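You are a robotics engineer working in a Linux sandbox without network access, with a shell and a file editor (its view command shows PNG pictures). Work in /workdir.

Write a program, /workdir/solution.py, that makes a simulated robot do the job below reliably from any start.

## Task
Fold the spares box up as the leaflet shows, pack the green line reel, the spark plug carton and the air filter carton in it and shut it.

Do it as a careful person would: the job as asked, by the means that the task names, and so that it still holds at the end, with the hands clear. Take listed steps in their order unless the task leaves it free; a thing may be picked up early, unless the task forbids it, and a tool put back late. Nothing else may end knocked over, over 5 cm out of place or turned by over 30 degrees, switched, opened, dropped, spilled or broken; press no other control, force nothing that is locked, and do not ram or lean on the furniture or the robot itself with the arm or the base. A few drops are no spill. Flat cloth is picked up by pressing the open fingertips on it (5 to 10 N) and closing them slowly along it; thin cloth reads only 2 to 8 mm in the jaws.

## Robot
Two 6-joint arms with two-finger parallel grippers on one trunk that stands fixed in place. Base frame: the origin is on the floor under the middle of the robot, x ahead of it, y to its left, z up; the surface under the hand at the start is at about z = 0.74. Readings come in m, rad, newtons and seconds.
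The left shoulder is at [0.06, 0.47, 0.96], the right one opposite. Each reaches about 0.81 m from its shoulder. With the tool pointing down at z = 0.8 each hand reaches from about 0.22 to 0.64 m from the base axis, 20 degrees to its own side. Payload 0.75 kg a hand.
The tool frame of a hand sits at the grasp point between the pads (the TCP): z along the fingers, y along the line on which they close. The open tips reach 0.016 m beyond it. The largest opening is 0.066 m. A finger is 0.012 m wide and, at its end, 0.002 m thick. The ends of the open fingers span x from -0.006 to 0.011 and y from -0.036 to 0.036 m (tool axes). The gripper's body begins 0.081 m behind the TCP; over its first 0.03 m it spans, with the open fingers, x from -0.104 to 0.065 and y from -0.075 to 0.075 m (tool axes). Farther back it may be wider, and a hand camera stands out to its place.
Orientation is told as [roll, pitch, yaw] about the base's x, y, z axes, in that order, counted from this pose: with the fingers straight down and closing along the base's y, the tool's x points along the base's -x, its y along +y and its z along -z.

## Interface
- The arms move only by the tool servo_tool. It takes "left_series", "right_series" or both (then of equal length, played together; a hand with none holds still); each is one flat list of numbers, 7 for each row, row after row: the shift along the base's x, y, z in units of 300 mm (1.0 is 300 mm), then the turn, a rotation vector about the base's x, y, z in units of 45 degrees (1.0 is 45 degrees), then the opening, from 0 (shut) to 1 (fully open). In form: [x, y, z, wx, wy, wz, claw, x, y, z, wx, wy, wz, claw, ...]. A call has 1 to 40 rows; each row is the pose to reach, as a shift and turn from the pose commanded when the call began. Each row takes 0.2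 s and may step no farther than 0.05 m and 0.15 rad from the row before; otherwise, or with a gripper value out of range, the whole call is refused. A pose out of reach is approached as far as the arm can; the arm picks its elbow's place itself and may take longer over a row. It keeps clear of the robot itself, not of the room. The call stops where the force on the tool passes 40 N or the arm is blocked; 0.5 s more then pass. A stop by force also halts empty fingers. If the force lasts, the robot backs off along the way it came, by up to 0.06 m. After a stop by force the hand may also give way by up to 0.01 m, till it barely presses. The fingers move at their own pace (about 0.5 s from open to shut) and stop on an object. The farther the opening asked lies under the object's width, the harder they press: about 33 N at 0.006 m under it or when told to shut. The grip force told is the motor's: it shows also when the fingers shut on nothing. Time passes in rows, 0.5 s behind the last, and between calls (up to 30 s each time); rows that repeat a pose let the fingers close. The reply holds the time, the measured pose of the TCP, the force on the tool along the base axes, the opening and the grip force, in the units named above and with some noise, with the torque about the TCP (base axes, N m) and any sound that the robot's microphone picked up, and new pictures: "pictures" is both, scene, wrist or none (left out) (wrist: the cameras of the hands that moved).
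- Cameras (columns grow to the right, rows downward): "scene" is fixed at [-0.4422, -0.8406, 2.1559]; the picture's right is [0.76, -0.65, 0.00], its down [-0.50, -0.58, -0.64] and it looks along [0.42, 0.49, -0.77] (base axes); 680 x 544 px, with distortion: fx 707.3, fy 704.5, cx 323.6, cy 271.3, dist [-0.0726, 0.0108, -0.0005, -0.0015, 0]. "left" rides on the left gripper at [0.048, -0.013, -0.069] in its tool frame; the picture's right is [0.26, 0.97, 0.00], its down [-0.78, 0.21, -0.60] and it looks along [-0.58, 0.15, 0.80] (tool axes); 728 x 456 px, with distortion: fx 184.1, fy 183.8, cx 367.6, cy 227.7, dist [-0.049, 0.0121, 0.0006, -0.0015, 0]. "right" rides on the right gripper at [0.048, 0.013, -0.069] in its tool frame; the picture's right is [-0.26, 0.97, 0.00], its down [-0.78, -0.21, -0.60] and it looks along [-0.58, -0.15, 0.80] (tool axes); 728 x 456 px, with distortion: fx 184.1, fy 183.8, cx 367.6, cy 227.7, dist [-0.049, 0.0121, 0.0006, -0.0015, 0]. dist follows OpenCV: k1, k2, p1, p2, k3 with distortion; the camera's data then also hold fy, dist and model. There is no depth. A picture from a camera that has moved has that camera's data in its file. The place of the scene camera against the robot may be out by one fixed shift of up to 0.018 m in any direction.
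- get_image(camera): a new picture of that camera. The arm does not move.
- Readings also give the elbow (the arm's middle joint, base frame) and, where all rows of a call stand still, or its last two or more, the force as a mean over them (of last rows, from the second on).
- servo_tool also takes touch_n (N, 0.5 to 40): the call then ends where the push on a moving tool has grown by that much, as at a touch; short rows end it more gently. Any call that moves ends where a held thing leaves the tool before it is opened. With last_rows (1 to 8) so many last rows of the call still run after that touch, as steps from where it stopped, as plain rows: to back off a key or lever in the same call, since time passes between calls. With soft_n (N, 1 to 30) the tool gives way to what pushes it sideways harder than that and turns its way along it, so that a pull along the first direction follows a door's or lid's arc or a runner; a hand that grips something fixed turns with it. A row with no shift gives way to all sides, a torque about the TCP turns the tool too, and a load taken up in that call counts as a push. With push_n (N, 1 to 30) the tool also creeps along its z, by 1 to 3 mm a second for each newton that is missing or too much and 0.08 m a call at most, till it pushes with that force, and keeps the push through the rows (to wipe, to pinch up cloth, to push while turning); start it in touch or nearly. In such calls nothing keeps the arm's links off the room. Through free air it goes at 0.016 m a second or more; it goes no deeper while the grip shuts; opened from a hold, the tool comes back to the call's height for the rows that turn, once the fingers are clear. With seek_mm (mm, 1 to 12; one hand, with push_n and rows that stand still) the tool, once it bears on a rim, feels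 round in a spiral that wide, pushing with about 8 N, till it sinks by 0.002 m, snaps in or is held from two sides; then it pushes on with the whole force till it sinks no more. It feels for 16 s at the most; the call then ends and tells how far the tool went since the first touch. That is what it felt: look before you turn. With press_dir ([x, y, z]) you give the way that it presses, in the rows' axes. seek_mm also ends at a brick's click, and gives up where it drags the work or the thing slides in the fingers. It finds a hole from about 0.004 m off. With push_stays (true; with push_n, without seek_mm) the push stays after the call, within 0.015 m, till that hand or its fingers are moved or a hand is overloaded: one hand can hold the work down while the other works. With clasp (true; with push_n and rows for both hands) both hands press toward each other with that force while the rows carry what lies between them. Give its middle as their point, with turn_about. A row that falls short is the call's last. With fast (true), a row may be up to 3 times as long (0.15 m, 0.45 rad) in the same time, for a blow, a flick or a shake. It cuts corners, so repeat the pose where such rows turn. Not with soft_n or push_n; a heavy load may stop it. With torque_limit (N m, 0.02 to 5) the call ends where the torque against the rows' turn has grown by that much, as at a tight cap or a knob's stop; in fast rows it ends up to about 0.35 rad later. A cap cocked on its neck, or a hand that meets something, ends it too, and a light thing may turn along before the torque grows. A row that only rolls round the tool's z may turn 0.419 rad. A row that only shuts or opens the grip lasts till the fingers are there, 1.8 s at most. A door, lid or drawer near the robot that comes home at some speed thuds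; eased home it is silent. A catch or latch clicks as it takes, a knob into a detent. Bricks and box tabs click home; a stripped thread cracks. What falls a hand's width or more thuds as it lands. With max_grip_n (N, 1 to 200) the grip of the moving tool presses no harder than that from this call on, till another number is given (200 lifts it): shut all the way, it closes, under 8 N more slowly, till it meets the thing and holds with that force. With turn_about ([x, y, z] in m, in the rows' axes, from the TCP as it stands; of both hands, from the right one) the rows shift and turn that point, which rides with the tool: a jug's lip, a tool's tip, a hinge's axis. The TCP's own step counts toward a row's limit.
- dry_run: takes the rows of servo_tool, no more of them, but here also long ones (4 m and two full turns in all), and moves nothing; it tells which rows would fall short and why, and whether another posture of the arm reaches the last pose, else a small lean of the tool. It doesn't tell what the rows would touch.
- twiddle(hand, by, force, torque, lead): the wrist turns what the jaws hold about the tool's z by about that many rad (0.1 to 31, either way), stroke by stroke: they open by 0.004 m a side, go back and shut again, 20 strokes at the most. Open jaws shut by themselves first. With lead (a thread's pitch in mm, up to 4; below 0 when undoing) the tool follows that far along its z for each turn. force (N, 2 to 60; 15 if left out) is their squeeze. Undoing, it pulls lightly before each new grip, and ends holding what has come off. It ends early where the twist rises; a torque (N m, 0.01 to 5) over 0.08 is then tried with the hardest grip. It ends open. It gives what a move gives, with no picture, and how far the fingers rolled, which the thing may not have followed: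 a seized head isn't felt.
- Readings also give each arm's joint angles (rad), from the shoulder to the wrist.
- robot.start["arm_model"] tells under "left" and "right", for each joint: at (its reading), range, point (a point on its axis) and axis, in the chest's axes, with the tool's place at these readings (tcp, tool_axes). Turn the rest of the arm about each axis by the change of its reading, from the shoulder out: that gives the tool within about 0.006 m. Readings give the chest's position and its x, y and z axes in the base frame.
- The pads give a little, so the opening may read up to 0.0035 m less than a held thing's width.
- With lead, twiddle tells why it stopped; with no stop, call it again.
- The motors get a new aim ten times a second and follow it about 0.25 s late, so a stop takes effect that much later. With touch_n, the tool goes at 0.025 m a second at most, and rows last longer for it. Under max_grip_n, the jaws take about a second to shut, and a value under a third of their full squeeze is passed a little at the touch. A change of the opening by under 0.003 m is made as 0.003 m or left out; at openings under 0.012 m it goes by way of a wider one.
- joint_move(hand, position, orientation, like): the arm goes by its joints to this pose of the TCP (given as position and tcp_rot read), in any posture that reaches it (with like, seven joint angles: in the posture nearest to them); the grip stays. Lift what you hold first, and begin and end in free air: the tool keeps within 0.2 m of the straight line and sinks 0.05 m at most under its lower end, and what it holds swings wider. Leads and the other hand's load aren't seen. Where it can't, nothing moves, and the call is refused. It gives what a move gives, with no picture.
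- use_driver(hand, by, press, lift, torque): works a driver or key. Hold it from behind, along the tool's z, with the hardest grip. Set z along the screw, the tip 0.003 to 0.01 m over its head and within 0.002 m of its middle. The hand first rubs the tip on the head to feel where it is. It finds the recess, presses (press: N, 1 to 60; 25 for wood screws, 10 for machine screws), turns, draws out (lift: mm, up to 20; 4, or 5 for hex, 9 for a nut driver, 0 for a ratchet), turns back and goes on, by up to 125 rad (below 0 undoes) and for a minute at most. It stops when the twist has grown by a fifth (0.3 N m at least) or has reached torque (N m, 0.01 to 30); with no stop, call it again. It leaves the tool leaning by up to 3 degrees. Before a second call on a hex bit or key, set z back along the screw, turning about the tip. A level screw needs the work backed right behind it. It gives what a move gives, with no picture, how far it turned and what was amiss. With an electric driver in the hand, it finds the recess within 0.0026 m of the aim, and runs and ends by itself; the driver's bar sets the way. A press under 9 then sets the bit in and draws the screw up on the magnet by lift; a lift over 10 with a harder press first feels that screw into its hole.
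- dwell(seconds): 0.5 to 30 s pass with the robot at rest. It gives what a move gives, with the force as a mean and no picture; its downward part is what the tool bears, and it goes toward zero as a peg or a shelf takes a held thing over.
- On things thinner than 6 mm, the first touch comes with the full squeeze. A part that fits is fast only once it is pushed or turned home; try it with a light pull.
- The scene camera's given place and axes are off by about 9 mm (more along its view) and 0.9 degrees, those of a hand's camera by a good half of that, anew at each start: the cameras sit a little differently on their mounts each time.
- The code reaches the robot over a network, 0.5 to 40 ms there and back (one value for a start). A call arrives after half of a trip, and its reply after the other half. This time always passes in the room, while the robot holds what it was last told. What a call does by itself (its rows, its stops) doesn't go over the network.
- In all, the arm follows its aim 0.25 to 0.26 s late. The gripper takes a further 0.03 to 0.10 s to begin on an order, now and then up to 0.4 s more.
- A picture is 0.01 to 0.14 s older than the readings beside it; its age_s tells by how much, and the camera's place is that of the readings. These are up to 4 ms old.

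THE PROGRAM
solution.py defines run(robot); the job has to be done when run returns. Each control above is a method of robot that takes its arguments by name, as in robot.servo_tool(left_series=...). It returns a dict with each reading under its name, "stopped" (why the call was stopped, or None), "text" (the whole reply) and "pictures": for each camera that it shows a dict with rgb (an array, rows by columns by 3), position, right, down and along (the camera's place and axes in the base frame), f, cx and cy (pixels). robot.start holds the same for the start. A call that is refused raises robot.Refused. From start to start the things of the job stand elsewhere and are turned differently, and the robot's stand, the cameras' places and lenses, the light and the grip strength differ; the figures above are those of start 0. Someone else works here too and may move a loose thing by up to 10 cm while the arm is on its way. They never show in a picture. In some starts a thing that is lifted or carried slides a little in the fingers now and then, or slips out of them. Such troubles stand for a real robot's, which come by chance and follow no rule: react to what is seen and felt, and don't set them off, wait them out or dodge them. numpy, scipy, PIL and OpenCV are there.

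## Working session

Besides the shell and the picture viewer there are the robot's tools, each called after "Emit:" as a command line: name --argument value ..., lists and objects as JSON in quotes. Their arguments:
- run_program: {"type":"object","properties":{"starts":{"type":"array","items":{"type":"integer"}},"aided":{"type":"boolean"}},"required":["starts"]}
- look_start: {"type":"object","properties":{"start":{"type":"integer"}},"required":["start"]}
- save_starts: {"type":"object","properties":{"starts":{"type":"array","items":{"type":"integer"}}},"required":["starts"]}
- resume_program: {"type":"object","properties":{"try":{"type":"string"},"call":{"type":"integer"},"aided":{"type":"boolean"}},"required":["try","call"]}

Start 0 reads:
t: 0.0
left_position: [0.3753, 0.1833, 0.9704]
left_tcp_rot: [0.016, 0.015, -0.002]
left_contact_force: [-0.2, 0.1, 0.0]
left_ft_torque: [-0.03, 0.02, -0.03]
left_width: 0.0659
left_grasp_force: 0.2
left_joint angles: [0.738, 0.271, 0.0, 1.513, 0.0, 1.381, 0.737]
left_elbow: [0.162, 0.378, 1.233]
right_position: [0.3386, -0.0963, 0.9742]
right_tcp_rot: [-0.018, 0.014, 0.005]
right_contact_force: [0.4, -0.2, -0.9]
right_ft_torque: [0.0, 0.0, 0.0]
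right_width: 0.0659
right_grasp_force: 0.1
right_joint angles: [0.93, 0.407, 0.0, 1.292, 0.0, 1.466, 0.923]
right_elbow: [0.1642, -0.331, 1.212]
chest position: [-0.0, 0.0001, 0.9599]
chest axes: [[1.0, 0.0, 0.0], [0.0, 1.0, 0.0], [0.0, 0.0, 1.0]]
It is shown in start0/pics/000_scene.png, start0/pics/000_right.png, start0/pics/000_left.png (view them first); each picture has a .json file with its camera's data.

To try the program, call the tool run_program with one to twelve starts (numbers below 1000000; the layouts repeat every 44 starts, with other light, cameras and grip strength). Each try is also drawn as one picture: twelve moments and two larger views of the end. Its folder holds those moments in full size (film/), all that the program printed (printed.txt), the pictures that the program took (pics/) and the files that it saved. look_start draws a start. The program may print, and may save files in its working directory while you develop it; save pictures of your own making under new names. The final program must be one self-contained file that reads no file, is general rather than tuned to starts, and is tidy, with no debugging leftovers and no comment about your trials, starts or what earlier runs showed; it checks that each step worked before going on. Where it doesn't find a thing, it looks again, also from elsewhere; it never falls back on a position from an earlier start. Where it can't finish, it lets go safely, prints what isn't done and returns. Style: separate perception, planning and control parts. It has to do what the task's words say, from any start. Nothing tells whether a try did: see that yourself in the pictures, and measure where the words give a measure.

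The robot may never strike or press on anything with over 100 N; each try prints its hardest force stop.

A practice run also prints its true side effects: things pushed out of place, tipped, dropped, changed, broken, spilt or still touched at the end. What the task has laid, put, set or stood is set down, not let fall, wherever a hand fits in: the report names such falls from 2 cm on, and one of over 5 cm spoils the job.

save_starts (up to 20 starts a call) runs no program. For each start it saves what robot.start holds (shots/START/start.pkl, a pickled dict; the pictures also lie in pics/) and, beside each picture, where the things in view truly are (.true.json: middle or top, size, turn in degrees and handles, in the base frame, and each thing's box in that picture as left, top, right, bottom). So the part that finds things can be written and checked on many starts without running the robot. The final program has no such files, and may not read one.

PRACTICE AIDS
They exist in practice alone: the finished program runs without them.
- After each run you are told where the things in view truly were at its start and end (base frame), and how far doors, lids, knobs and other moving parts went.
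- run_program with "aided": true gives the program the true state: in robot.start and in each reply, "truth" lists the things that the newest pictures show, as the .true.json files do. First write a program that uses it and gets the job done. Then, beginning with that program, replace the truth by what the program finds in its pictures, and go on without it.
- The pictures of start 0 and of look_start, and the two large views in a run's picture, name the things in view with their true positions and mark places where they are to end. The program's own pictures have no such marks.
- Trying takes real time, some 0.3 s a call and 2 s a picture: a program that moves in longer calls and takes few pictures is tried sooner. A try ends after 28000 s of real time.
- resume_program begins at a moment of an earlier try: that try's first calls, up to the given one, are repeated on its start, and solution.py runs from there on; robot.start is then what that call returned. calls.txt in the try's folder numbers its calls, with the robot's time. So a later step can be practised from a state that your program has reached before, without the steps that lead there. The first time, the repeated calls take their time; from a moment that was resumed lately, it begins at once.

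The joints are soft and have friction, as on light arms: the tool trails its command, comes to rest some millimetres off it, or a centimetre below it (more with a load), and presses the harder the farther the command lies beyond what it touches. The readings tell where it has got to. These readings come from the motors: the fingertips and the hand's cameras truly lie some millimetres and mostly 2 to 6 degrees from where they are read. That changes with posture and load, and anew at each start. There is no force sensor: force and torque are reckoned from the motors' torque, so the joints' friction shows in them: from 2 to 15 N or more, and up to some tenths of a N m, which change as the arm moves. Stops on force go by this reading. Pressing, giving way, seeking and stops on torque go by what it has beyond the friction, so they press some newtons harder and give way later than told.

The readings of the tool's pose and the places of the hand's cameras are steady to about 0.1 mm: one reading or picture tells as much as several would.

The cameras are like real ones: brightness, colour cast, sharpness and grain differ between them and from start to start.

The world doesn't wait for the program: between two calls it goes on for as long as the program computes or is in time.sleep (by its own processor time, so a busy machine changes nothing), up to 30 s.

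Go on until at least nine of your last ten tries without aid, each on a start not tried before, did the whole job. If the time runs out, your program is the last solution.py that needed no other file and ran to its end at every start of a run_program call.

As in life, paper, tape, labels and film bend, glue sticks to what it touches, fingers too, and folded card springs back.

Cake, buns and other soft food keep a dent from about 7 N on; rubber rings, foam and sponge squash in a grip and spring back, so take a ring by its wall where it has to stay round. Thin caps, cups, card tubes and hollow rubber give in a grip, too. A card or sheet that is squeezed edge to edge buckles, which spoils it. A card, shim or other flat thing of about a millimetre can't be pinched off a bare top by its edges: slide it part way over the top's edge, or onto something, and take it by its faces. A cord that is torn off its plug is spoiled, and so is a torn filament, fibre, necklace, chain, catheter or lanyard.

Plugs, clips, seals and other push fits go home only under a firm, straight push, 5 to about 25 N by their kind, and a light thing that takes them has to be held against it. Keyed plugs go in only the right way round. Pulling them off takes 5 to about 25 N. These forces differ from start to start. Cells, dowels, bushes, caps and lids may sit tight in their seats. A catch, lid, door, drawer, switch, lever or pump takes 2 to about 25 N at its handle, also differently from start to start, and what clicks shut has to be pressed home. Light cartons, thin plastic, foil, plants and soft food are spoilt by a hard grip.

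```bash
cd /workdir; ls -laR . | head -50; cat start0/pics/*.json; nproc; free -g; python3 -c "import cv2, scipy, numpy; print(cv2.__version__, scipy.__version__, numpy.__version__)"; pip list 2>/dev/null
```

```text
.:
total 16
drwxr-xr-x  4 agent agent 4096 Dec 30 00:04 .
drwxr-xr-x 22 root  root  4096 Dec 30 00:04 ..
drwxr-xr-x  2 agent agent 4096 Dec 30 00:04 pics
drwxr-xr-x  3 agent agent 4096 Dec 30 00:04 start0

./pics:
total 8
drwxr-xr-x 2 agent agent 4096 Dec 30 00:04 .
drwxr-xr-x 4 agent agent 4096 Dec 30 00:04 ..

./start0:
total 12
drwxr-xr-x 3 agent agent 4096 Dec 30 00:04 .
drwxr-xr-x 4 agent agent 4096 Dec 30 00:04 ..
drwxr-xr-x 2 agent agent 4096 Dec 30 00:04 pics

./start0/pics:
total 1452
drwxr-xr-x 2 agent agent   4096 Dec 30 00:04 .
drwxr-xr-x 3 agent agent   4096 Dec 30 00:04 ..
-rw-r--r-- 1 agent agent    274 Jan  1  1970 000_left.json
-rw-r--r-- 1 agent agent 456880 Jan  1  1970 000_left.png
-rw-r--r-- 1 agent agent    276 Jan  1  1970 000_right.json
-rw-r--r-- 1 agent agent 449158 Jan  1  1970 000_right.png
-rw-r--r-- 1 agent agent    279 Jan  1  1970 000_scene.json
-rw-r--r-- 1 agent agent 553261 Jan  1  1970 000_scene.png
{"position": [0.3283, 0.1694, 1.0396], "right": [-0.2543, 0.967, 0.0182], "down": [0.7855, 0.1956, 0.5871], "along": [0.5641, 0.1636, -0.8093], "f": 184.1, "cx": 367.6, "cy": 227.7, "fy": 183.8, "dist": [-0.049, 0.0121, 0.0006, -0.0015, 0], "model": "radial", "age_s": 0.07}{"position": [0.2911, -0.0832, 1.044], "right": [0.2512, 0.9677, -0.0216], "down": [0.7844, -0.1905, 0.5902], "along": [0.567, -0.1652, -0.8069], "f": 184.1, "cx": 367.6, "cy": 227.7, "fy": 183.8, "dist": [-0.049, 0.0121, 0.0006, -0.0015, 0], "model": "radial", "age_s": 0.08}{"position": [-0.4422, -0.8406, 2.1559], "right": [0.7569, -0.6536, 0.0], "down": [-0.5015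, -0.5808, -0.6413], "along": [0.4191, 0.4854, -0.7673], "f": 707.3, "cx": 323.6, "cy": 271.3, "fy": 704.5, "dist": [-0.0726, 0.0108, -0.0005, -0.0015, 0], "model": "radial", "age_s": 0.07}2
               total        used        free      shared  buff/cache   available
Mem:               3           0           3           0           0           3
Swap:              0           0           0
4.12.0 1.16.1 2.3.5
```

View /workdir/start0/pics/000_scene.png

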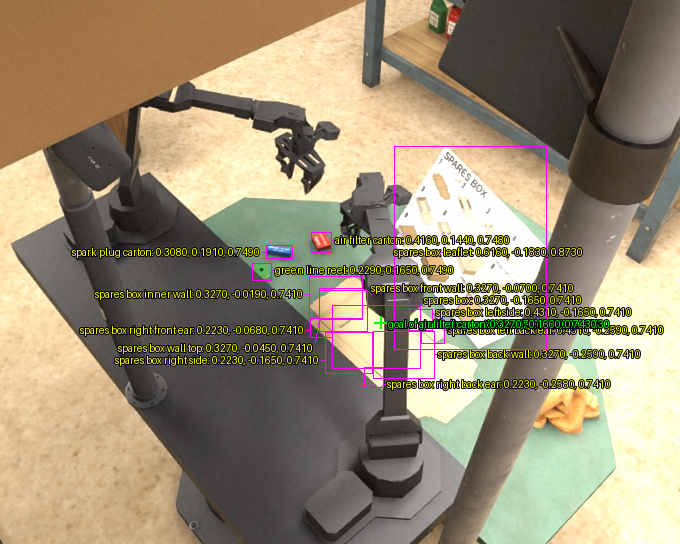

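View /workdir/start0/pics/000_right.png

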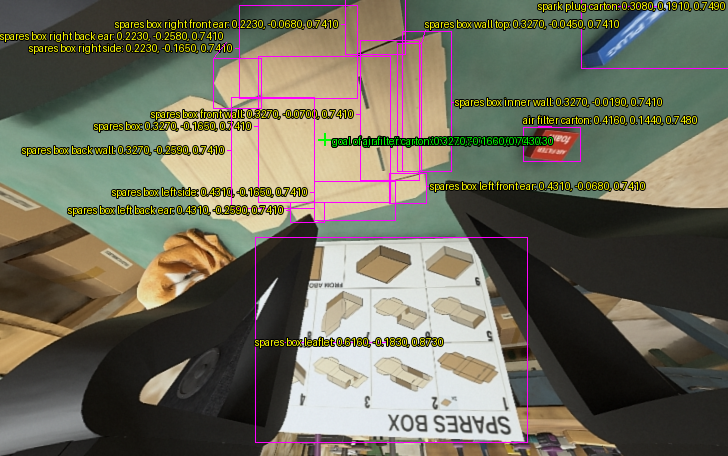

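View /workdir/start0/pics/000_left.png

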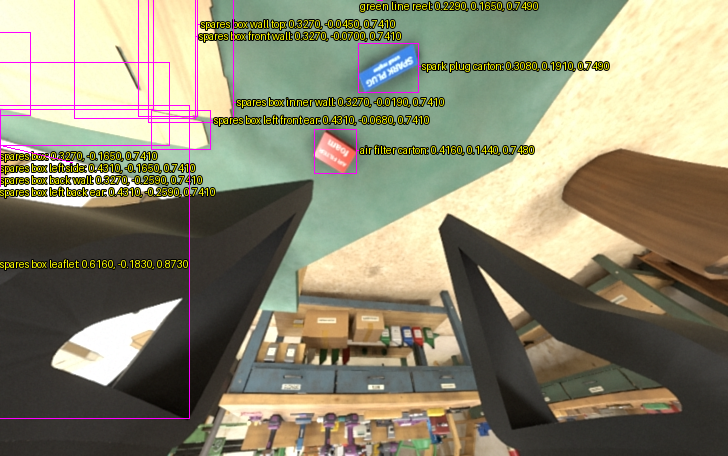

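Emit:
save_starts --starts '[0,1,2,3,4,5,6,7,8,9,10,11,12,13,14,15,16,17,18,19]'

```text
shots/0: start.pkl, pics/000_scene.true.json, pics/000_right.true.json, pics/000_left.true.json
shots/1: start.pkl, pics/000_scene.true.json, pics/000_right.true.json, pics/000_left.true.json
shots/2: start.pkl, pics/000_scene.true.json, pics/000_right.true.json, pics/000_left.true.json
shots/3: start.pkl, pics/000_scene.true.json, pics/000_right.true.json, pics/000_left.true.json
shots/4: start.pkl, pics/000_scene.true.json, pics/000_right.true.json, pics/000_left.true.json
shots/5: start.pkl, pics/000_scene.true.json, pics/000_right.true.json, pics/000_left.true.json
shots/6: start.pkl, pics/000_scene.true.json, pics/000_right.true.json, pics/000_left.true.json
shots/7: start.pkl, pics/000_scene.true.json, pics/000_right.true.json, pics/000_left.true.json
shots/8: start.pkl, pics/000_scene.true.json, pics/000_right.true.json, pics/000_left.true.json
shots/9: start.pkl, pics/000_scene.true.json, pics/000_right.true.json, pics/000_left.true.json
shots/10: start.pkl, pics/000_scene.true.json, pics/000_right.true.json, pics/000_left.true.json
shots/11: start.pkl, pics/000_scene.true.json, pics/000_right.true.json, pics/000_left.true.json
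shots/12: start.pkl, pics/000_scene.true.json, pics/000_right.true.json, pics/000_left.true.json
shots/13: start.pkl, pics/000_scene.true.json, pics/000_right.true.json, pics/000_left.true.json
shots/14: start.pkl, pics/000_scene.true.json, pics/000_right.true.json, pics/000_left.true.json
shots/15: start.pkl, pics/000_scene.true.json, pics/000_right.true.json, pics/000_left.true.json
shots/16: start.pkl, pics/000_scene.true.json, pics/000_right.true.json, pics/000_left.true.json
shots/17: start.pkl, pics/000_scene.true.json, pics/000_right.true.json, pics/000_left.true.json
shots/18: start.pkl, pics/000_scene.true.json, pics/000_right.true.json, pics/000_left.true.json
shots/19: start.pkl, pics/000_scene.true.json, pics/000_right.true.json, pics/000_left.true.json
```

```bash
cd /workdir; ls -R shots/0; cat shots/0/pics/000_scene.true.json; echo; python3 -c "
import pickle
d=pickle.load(open('shots/0/start.pkl','rb'))
for k,v in d.items():
    if k=='pictures':
        for c,p in v.items(): print(c,{a:(b if a!='rgb' else b.shape) for a,b in p.items()})
    else: print(k,':',v)
"
```

```text
shots/0:
pics
start.pkl

shots/0/pics:
000_left.json
000_left.png
000_left.true.json
000_right.json
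000_right.png
000_right.true.json
000_scene.json
000_scene.png
000_scene.true.json
{"time_s": 0.0, "things": [{"name": "spares box", "centre": [0.327, -0.165, 0.741], "size": [0.163, 0.143, 0.003], "yaw": 180.0, "tilt": 0, "foot_top_z": [0.74, 0.743], "box": [332, 305, 420, 368]}, {"name": "green line reel", "centre": [0.229, 0.165, 0.749], "size": [0.048, 0.048, 0.018], "yaw": -97.0, "tilt": 0, "foot_top_z": [0.74, 0.758], "box": [252, 263, 271, 280]}, {"name": "spares box inside", "top": [0.327, -0.166, 0.743], "size": [0.136, 0.106], "yaw": 180.0}, {"name": "spark plug carton", "centre": [0.308, 0.191, 0.749], "size": [0.066, 0.019, 0.019], "yaw": -53.0, "tilt": 0, "foot_top_z": [0.74, 0.759], "box": [266, 245, 292, 258]}, {"name": "air filter carton", "centre": [0.416, 0.144, 0.748], "size": [0.05, 0.038, 0.017], "yaw": -111.0, "tilt": 0, "foot_top_z": [0.74, 0.757], "box": [311, 232, 331, 252]}, {"name": "spares box front wall", "centre": [0.327, -0.07, 0.741], "moves": "turns", "axis": [1.0, 0.0, 0.0], "pivot": [0.327, -0.093, 0.741], "now": -0.0, "shut_open": [90.0, 0.0], "box": [319, 290, 367, 331]}, {"name": "spares box wall top", "centre": [0.327, -0.045, 0.741], "moves": "turns", "axis": [1.0, 0.0, 0.0], "pivot": [0.327, -0.048, 0.741], "now": -0.0, "shut_open": [90.0, 0.0], "box": [319, 288, 362, 319]}, {"name": "spares box inner wall", "centre": [0.327, -0.019, 0.741], "handles": [[0.327, -0.005, 0.741]], "moves": "turns", "axis": [1.0, 0.0, 0.0], "pivot": [0.327, -0.041, 0.741], "now": 0.0, "shut_open": [90.0, 0.0], "box": [309, 276, 362, 318]}, {"name": "spares box left front ear", "centre": [0.431, -0.068, 0.741], "handles": [[0.422, -0.046, 0.741]], "moves": "turns", "axis": [1.0, 0.0, 0.0], "pivot": [0.432, -0.097, 0.741], "now": -0.0, "shut_open": [90.0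, 0.0]}, {"name": "spares box left side", "centre": [0.431, -0.165, 0.741], "moves": "turns", "axis": [0.0, -1.0, 0.0], "pivot": [0.408, -0.165, 0.741], "now": 0.0, "shut_open": [90.0, 0.0], "box": [409, 309, 432, 330]}, {"name": "spares box right front ear", "centre": [0.223, -0.068, 0.741], "handles": [[0.227, -0.046, 0.741]], "moves": "turns", "axis": [1.0, 0.0, 0.0], "pivot": [0.222, -0.096, 0.741], "now": -0.0, "shut_open": [90.0, 0.0], "box": [310, 318, 332, 337]}, {"name": "spares box right side", "centre": [0.223, -0.165, 0.741], "moves": "turns", "axis": [0.0, 1.0, 0.0], "pivot": [0.245, -0.165, 0.741], "now": 0.0, "shut_open": [90.0, 0.0], "box": [325, 332, 372, 373]}, {"name": "spares box back wall", "centre": [0.327, -0.259, 0.741], "moves": "turns", "axis": [-1.0, 0.0, 0.0], "pivot": [0.327, -0.236, 0.741], "now": -0.0, "shut_open": [90.0, 0.0], "box": [373, 331, 434, 378]}, {"name": "spares box left back ear", "centre": [0.431, -0.259, 0.741], "handles": [[0.422, -0.278, 0.741]], "moves": "turns", "axis": [-1.0, 0.0, 0.0], "pivot": [0.432, -0.233, 0.741], "now": 0.0, "shut_open": [90.0, 0.0], "box": [421, 321, 444, 343]}, {"name": "spares box right back ear", "centre": [0.223, -0.258, 0.741], "handles": [[0.227, -0.277, 0.741]], "moves": "turns", "axis": [-1.0, 0.0, 0.0], "pivot": [0.222, -0.233, 0.741], "now": 0.0, "shut_open": [90.0, 0.0], "box": [364, 367, 383, 387]}, {"name": "spares box leaflet", "centre": [0.616, -0.183, 0.873], "size": [0.42, 0.193, 0.265], "yaw": -103.0, "tilt": 0, "foot_top_z": [0.74, 1.005], "box": [394, 146, 546, 349]}]}
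stopped : None
text : t: 0.0
left_position: [0.3753, 0.1833, 0.9704]
left_tcp_rot: [0.016, 0.015, -0.002]
left_contact_force: [-0.2, 0.1, 0.0]
left_ft_torque: [-0.03, 0.02, -0.03]
left_width: 0.0659
left_grasp_force: 0.2
left_joint angles: [0.738, 0.271, 0.0, 1.513, 0.0, 1.381, 0.737]
left_elbow: [0.162, 0.378, 1.233]
right_position: [0.3386, -0.0963, 0.9742]
right_tcp_rot: [-0.018, 0.014, 0.005]
right_contact_force: [0.4, -0.2, -0.9]
right_ft_torque: [0.0, 0.0, 0.0]
right_width: 0.0659
right_grasp_force: 0.1
right_joint angles: [0.93, 0.407, 0.0, 1.292, 0.0, 1.466, 0.923]
right_elbow: [0.1642, -0.331, 1.212]
chest position: [-0.0, 0.0001, 0.9599]
chest axes: [[1.0, 0.0, 0.0], [0.0, 1.0, 0.0], [0.0, 0.0, 1.0]]
t : 0.0
left_position : [0.3753, 0.1833, 0.9704]
left_tcp_rot : [0.016, 0.015, -0.002]
left_contact_force : [-0.2, 0.1, 0.0]
left_ft_torque : [-0.03, 0.02, -0.03]
left_width : 0.0659
left_grasp_force : 0.2
left_joint angles : [0.738, 0.271, 0.0, 1.513, 0.0, 1.381, 0.737]
left_elbow : [0.162, 0.378, 1.233]
right_position : [0.3386, -0.0963, 0.9742]
right_tcp_rot : [-0.018, 0.014, 0.005]
right_contact_force : [0.4, -0.2, -0.9]
right_ft_torque : [0.0, 0.0, 0.0]
right_width : 0.0659
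right_grasp_force : 0.1
right_joint angles : [0.93, 0.407, 0.0, 1.292, 0.0, 1.466, 0.923]
right_elbow : [0.1642, -0.331, 1.212]
chest position : [-0.0, 0.0001, 0.9599]
chest axes : [[1.0, 0.0, 0.0], [0.0, 1.0, 0.0], [0.0, 0.0, 1.0]]
scene {'position': array([-0.4422, -0.8406,  2.1559]), 'right': array([ 0.7569, -0.6536,  0.    ]), 'down': array([-0.5015, -0.5808, -0.6413]), 'along': array([ 0.4191,  0.4854, -0.7673]), 'f': 707.3, 'cx': 323.6, 'cy': 271.3, 'fy': 704.5, 'dist': array([-0.0726,  0.0108, -0.0005, -0.0015,  0.    ]), 'model': 'radial', 'age_s': 0.07, 'rgb': (544, 680, 3)}
right {'position': array([ 0.2911, -0.0832,  1.044 ]), 'right': array([ 0.2512,  0.9677, -0.0216]), 'down': array([ 0.7844, -0.1905,  0.5902]), 'along': array([ 0.567 , -0.1652, -0.8069]), 'f': 184.1, 'cx': 367.6, 'cy': 227.7, 'fy': 183.8, 'dist': array([-0.049 ,  0.0121,  0.0006, -0.0015,  0.    ]), 'model': 'radial', 'age_s': 0.08, 'rgb': (456, 728, 3)}
left {'position': array([0.3283, 0.1694, 1.0396]), 'right': array([-0.2543,  0.967 ,  0.0182]), 'down': array([0.7855, 0.1956, 0.5871]), 'along': array([ 0.5641,  0.1636, -0.8093]), 'f': 184.1, 'cx': 367.6, 'cy': 227.7, 'fy': 183.8, 'dist': array([-0.049 ,  0.0121,  0.0006, -0.0015,  0.    ]), 'model': 'radial', 'age_s': 0.07, 'rgb': (456, 728, 3)}
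arm_model : {'left': {'at': [0.73827, 0.27, 0.00017, 1.51372, -0.00017, 1.38143, 0.73601], 'range': [[-3.05433, 3.05433], [-1.81514, 1.22173], [0.0, 0.0], [0.03491, 3.10669], [-3.05433, 3.05433], [-1.8326, 2.19911], [-3.05433, 3.05433]], 'point': [[0.06, 0.47, -0.048], [0.06, 0.47, 0.0], [0.06, 0.47, 0.0], [0.1616, 0.3775, 0.2732], [0.3062, 0.246, 0.231], [0.3785, 0.1802, 0.2099], [0.3767, 0.1818, 0.1051]], 'axis': [[0.0, 0.0, -1.0], [0.673, 0.7396, 0.0], [0.0, 0.0, 0.0], [0.673, 0.7396, 0.0], [-0.7229, 0.6578, 0.2113], [0.673, 0.7396, 0.0002], [0.0172, -0.016, 0.9997]], 'slides': [False, False, False, False, False, False, False], 'tcp': [0.3752, 0.1834, 0.0102], 'tool_axes': [[-0.9999, 0.0013, 0.0164], [0.0016, 0.9999, 0.016], [-0.0164, 0.016, -0.9997]]}, 'right': {'at': [0.92974, 0.40614, 0.0, 1.29207, 0.0007, 1.46625, 0.92363], 'range': [[-3.05433, 3.05433], [-1.81514, 1.22173], [0.0, 0.0], [0.03491, 3.10669], [-3.05433, 3.05433], [-1.8326, 2.19911], [-3.05433, 3.05433]], 'point': [[0.06, -0.47, -0.048], [0.06, -0.47, 0.0], [0.06, -0.47, 0.0], [0.1636, -0.3312, 0.2521], [0.2822, -0.1722, 0.2267], [0.3415, -0.0927, 0.214], [0.3401, -0.0946, 0.1092]], 'axis': [[0.0, 0.0, 1.0], [-0.8015, 0.598, 0.0], [0.0, 0.0, 0.0], [-0.8015, 0.598, 0.0], [0.5932, 0.795, -0.1271], [-0.8014, 0.5981, 0.0007], [-0.0142, -0.0179, -0.9997]], 'slides': [False, False, False, False, False, False, False], 'tcp': [0.3388, -0.0963, 0.0143], 'tool_axes': [[-0.9999, -0.0051, 0.0135], [-0.0053, 0.9998, -0.0178], [-0.0134, -0.0179, -0.9998]]}}
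```

```bash
cd /workdir; mkdir -p v; cat > tools.py <<'E'
import cv2, numpy as np, json, glob, pickle
def grid(ims, cols, scale=1.0):
    h=max(i.shape[0] for i in ims); w=max(i.shape[1] for i in ims)
    rows=(len(ims)+cols-1)//cols
    out=np.zeros((rows*h,cols*w,3),np.uint8)
    for k,i in enumerate(ims):
        if i.ndim==2: i=cv2.cvtColor(i,cv2.COLOR_GRAY2BGR)
        out[(k//cols)*h:(k//cols)*h+i.shape[0],(k%cols)*w:(k%cols)*w+i.shape[1]]=i
    if scale!=1: out=cv2.resize(out,None,fx=scale,fy=scale,interpolation=cv2.INTER_AREA if scale<1 else cv2.INTER_CUBIC)
    return out
E
python3 -c "
from tools import *
ims=[cv2.imread(f'shots/{i}/pics/000_scene.png') for i in range(20)]
for i,m in enumerate(ims): cv2.putText(m,str(i),(10,40),0,1.5,(0,0,255),3)
cv2.imwrite('v/a.png',grid(ims[:9],3,0.9))
cv2.imwrite('v/b.png',grid(ims[9:18],3,0.9))
im=cv2.imread('shots/0/pics/000_right.png')
cv2.imwrite('v/c.png',cv2.resize(im[::-1,::-1],None,fx=2.5,fy=2.5,interpolation=cv2.INTER_CUBIC))
for i in range(20):
    d=pickle.load(open(f'shots/{i}/start.pkl','rb'))
    th={}
    for c in ['scene','left','right']:
        for t in json.load(open(f'shots/{i}/pics/000_{c}.true.json'))['things']: th[t['name']]=t
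    print(i,d['left_position'],d['right_position'])
    for n,t in th.items():
        if 'size' in t: print('   ',n,t.get('centre',t.get('top')),t['size'],t['yaw'])
"
```

```text
0 [0.3753, 0.1833, 0.9704] [0.3386, -0.0963, 0.9742]
    spares box [0.327, -0.165, 0.741] [0.163, 0.143, 0.003] 180.0
    green line reel [0.229, 0.165, 0.749] [0.048, 0.048, 0.018] -97.0
    spares box inside [0.327, -0.166, 0.743] [0.136, 0.106] 180.0
    spark plug carton [0.308, 0.191, 0.749] [0.066, 0.019, 0.019] -53.0
    air filter carton [0.416, 0.144, 0.748] [0.05, 0.038, 0.017] -111.0
    spares box leaflet [0.616, -0.183, 0.873] [0.42, 0.193, 0.265] -103.0
1 [0.3287, 0.1301, 0.997] [0.3644, -0.2041, 1.0057]
    spares box [0.386, -0.221, 0.741] [0.163, 0.143, 0.003] 162.0
    green line reel [0.293, 0.06, 0.749] [0.048, 0.048, 0.018] -72.0
    spares box inside [0.386, -0.222, 0.743] [0.136, 0.106] 162.0
    spark plug carton [0.407, 0.098, 0.749] [0.066, 0.019, 0.019] -75.0
    air filter carton [0.497, 0.068, 0.748] [0.05, 0.038, 0.017] -104.0
    spares box leaflet [0.636, -0.227, 0.873] [0.42, 0.193, 0.265] -95.0
2 [0.3317, 0.1208, 0.9787] [0.2751, -0.0887, 1.0607]
    spares box [0.462, -0.161, 0.741] [0.163, 0.143, 0.003] -167.0
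    green line reel [0.348, 0.187, 0.749] [0.048, 0.048, 0.018] -109.0
    spares box inside [0.462, -0.163, 0.743] [0.136, 0.106] -167.0
    spark plug carton [0.457, 0.196, 0.749] [0.066, 0.019, 0.019] -71.0
    air filter carton [0.529, 0.2, 0.748] [0.05, 0.038, 0.017] -83.0
3 [0.3188, 0.1535, 1.0618] [0.3348, -0.1092, 1.0087]
    spares box [0.386, -0.117, 0.741] [0.163, 0.143, 0.003] 166.0
    green line reel [0.264, 0.182, 0.749] [0.048, 0.048, 0.018] -70.0
    spares box inside [0.385, -0.118, 0.743] [0.136, 0.106] 166.0
    spark plug carton [0.364, 0.142, 0.749] [0.066, 0.019, 0.019] -76.0
    air filter carton [0.452, 0.205, 0.748] [0.05, 0.038, 0.017] -116.0
4 [0.3237, 0.1431, 0.9958] [0.2713, -0.0995, 1.0716]
    spares box [0.344, -0.099, 0.741] [0.163, 0.143, 0.003] -167.0
    green line reel [0.259, 0.156, 0.749] [0.048, 0.048, 0.018] -105.0
    spares box inside [0.344, -0.101, 0.743] [0.136, 0.106] -167.0
    spark plug carton [0.339, 0.193, 0.749] [0.066, 0.019, 0.019] -78.0
    air filter carton [0.423, 0.146, 0.748] [0.05, 0.038, 0.017] -80.0
5 [0.2632, 0.1227, 1.0744] [0.3775, -0.1772, 0.9905]
    spares box [0.389, -0.159, 0.741] [0.163, 0.143, 0.003] 167.0
    green line reel [0.266, 0.209, 0.749] [0.048, 0.048, 0.018] -76.0
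    spares box inside [0.388, -0.16, 0.743] [0.136, 0.106] 167.0
    spark plug carton [0.403, 0.194, 0.749] [0.066, 0.019, 0.019] -94.0
    air filter carton [0.469, 0.131, 0.748] [0.05, 0.038, 0.017] -106.0
6 [0.3256, 0.1383, 0.9885] [0.3205, -0.1482, 1.042]
    spares box [0.389, -0.115, 0.741] [0.163, 0.143, 0.003] 160.0
    green line reel [0.283, 0.154, 0.749] [0.048, 0.048, 0.018] -98.0
    spares box inside [0.388, -0.116, 0.743] [0.136, 0.106] 160.0
    spark plug carton [0.36, 0.172, 0.749] [0.066, 0.019, 0.019] -104.0
    air filter carton [0.493, 0.149, 0.748] [0.05, 0.038, 0.017] -110.0
7 [0.3684, 0.1962, 0.9803] [0.3363, -0.1063, 1.0138]
    spares box [0.444, -0.122, 0.741] [0.163, 0.143, 0.003] 170.0
    green line reel [0.314, 0.158, 0.749] [0.048, 0.048, 0.018] -105.0
    spares box inside [0.444, -0.123, 0.743] [0.136, 0.106] 170.0
    spark plug carton [0.458, 0.102, 0.749] [0.066, 0.019, 0.019] -89.0
    air filter carton [0.518, 0.155, 0.748] [0.05, 0.038, 0.017] -110.0
8 [0.38, 0.1735, 0.9836] [0.3218, -0.145, 1.0575]
    spares box [0.425, -0.163, 0.741] [0.163, 0.143, 0.003] -169.0
    green line reel [0.348, 0.196, 0.749] [0.048, 0.048, 0.018] -109.0
    spares box inside [0.425, -0.165, 0.743] [0.136, 0.106] -169.0
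    spark plug carton [0.446, 0.175, 0.749] [0.066, 0.019, 0.019] -116.0
    air filter carton [0.539, 0.202, 0.748] [0.05, 0.038, 0.017] -74.0
9 [0.2769, 0.0846, 1.0578] [0.3446, -0.2364, 0.9677]
    spares box [0.371, -0.195, 0.741] [0.163, 0.143, 0.003] -176.0
    green line reel [0.293, 0.111, 0.749] [0.048, 0.048, 0.018] -118.0
    spares box inside [0.371, -0.197, 0.743] [0.136, 0.106] -176.0
    spark plug carton [0.37, 0.153, 0.749] [0.066, 0.019, 0.019] -113.0
    air filter carton [0.46, 0.116, 0.748] [0.05, 0.038, 0.017] -76.0
10 [0.3431, 0.0813, 1.013] [0.307, -0.1761, 1.0679]
    spares box [0.332, -0.231, 0.741] [0.163, 0.143, 0.003] 172.0
    green line reel [0.241, 0.124, 0.749] [0.048, 0.048, 0.018] -81.0
    spares box inside [0.332, -0.232, 0.743] [0.136, 0.106] 172.0
    spark plug carton [0.329, 0.108, 0.749] [0.066, 0.019, 0.019] -98.0
    air filter carton [0.401, 0.083, 0.748] [0.05, 0.038, 0.017] -63.0
    spares box leaflet [0.598, -0.23, 0.873] [0.42, 0.193, 0.265] -90.0
11 [0.303, 0.1839, 1.0702] [0.2776, -0.0781, 1.0339]
    spares box [0.333, -0.069, 0.741] [0.163, 0.143, 0.003] 170.0
    green line reel [0.23, 0.14, 0.749] [0.048, 0.048, 0.018] -102.0
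    spares box inside [0.332, -0.071, 0.743] [0.136, 0.106] 170.0
    spark plug carton [0.345, 0.21, 0.749] [0.066, 0.019, 0.019] -102.0
    air filter carton [0.443, 0.18, 0.748] [0.05, 0.038, 0.017] -87.0
12 [0.4004, 0.194, 0.984] [0.368, -0.1959, 0.9665]
    spares box [0.405, -0.184, 0.741] [0.163, 0.143, 0.003] -173.0
    green line reel [0.308, 0.109, 0.749] [0.048, 0.048, 0.018] -103.0
    spares box inside [0.405, -0.185, 0.743] [0.136, 0.106] -173.0
    spark plug carton [0.404, 0.135, 0.749] [0.066, 0.019, 0.019] -94.0
    air filter carton [0.462, 0.08, 0.748] [0.05, 0.038, 0.017] -77.0
13 [0.3903, 0.147, 0.9441] [0.3715, -0.1904, 1.0186]
    spares box [0.375, -0.196, 0.741] [0.163, 0.143, 0.003] 167.0
    green line reel [0.277, 0.146, 0.749] [0.048, 0.048, 0.018] -105.0
    spares box inside [0.374, -0.198, 0.743] [0.136, 0.106] 167.0
    spark plug carton [0.369, 0.103, 0.749] [0.066, 0.019, 0.019] -73.0
    air filter carton [0.46, 0.105, 0.748] [0.05, 0.038, 0.017] -82.0
    spares box leaflet [0.636, -0.165, 0.873] [0.42, 0.193, 0.265] -92.0
14 [0.4205, 0.765, 0.9616] [0.3136, -0.1625, 1.0608]
    spares box [0.477, -0.182, 0.741] [0.163, 0.143, 0.003] -169.0
    green line reel [0.391, 0.086, 0.749] [0.048, 0.048, 0.018] -128.0
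    spares box inside [0.477, -0.183, 0.743] [0.136, 0.106] -169.0
    spark plug carton [0.504, 0.061, 0.749] [0.066, 0.019, 0.019] -73.0
    air filter carton [0.589, 0.062, 0.748] [0.05, 0.038, 0.017] -61.0
15 [0.362, 0.2087, 1.0061] [0.3329, -0.1166, 1.0491]
    spares box [0.491, -0.14, 0.741] [0.163, 0.143, 0.003] 176.0
    green line reel [0.364, 0.173, 0.749] [0.048, 0.048, 0.018] -78.0
    spares box inside [0.491, -0.142, 0.743] [0.136, 0.106] 176.0
    spark plug carton [0.501, 0.159, 0.749] [0.066, 0.019, 0.019] -108.0
    air filter carton [0.567, 0.151, 0.748] [0.05, 0.038, 0.017] -106.0
16 [0.341, 0.093, 1.0388] [0.3556, -0.2178, 0.9743]
    spares box [0.37, -0.251, 0.741] [0.163, 0.143, 0.003] -166.0
    green line reel [0.308, 0.042, 0.749] [0.048, 0.048, 0.018] -87.0
    spares box inside [0.371, -0.252, 0.743] [0.136, 0.106] -166.0
    spark plug carton [0.393, 0.03, 0.749] [0.066, 0.019, 0.019] -75.0
    air filter carton [0.46, 0.038, 0.748] [0.05, 0.038, 0.017] -106.0
17 [0.347, 0.0649, 0.9999] [0.4157, -0.3354, 0.9698]
    spares box [0.487, -0.263, 0.741] [0.163, 0.143, 0.003] -176.0
    green line reel [0.363, 0.049, 0.749] [0.048, 0.048, 0.018] -74.0
    spares box inside [0.487, -0.265, 0.743] [0.136, 0.106] -176.0
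    spark plug carton [0.458, 0.109, 0.749] [0.066, 0.019, 0.019] -65.0
    air filter carton [0.592, 0.073, 0.748] [0.05, 0.038, 0.017] -102.0
18 [0.2609, 0.1271, 1.0704] [0.2676, -0.1096, 1.0734]
    spares box [0.384, -0.143, 0.741] [0.163, 0.143, 0.003] -170.0
    green line reel [0.294, 0.163, 0.749] [0.048, 0.048, 0.018] -107.0
    spares box inside [0.384, -0.145, 0.743] [0.136, 0.106] -170.0
    spark plug carton [0.356, 0.169, 0.749] [0.066, 0.019, 0.019] -99.0
    air filter carton [0.479, 0.143, 0.748] [0.05, 0.038, 0.017] -77.0
19 [0.3571, 0.2168, 0.9969] [0.3346, -0.1107, 0.9967]
    spares box [0.379, -0.126, 0.741] [0.163, 0.143, 0.003] -168.0
    green line reel [0.262, 0.166, 0.749] [0.048, 0.048, 0.018] -124.0
    spares box inside [0.379, -0.128, 0.743] [0.136, 0.106] -168.0
    spark plug carton [0.407, 0.168, 0.749] [0.066, 0.019, 0.019] -89.0
    air filter carton [0.469, 0.198, 0.748] [0.05, 0.038, 0.017] -56.0
```

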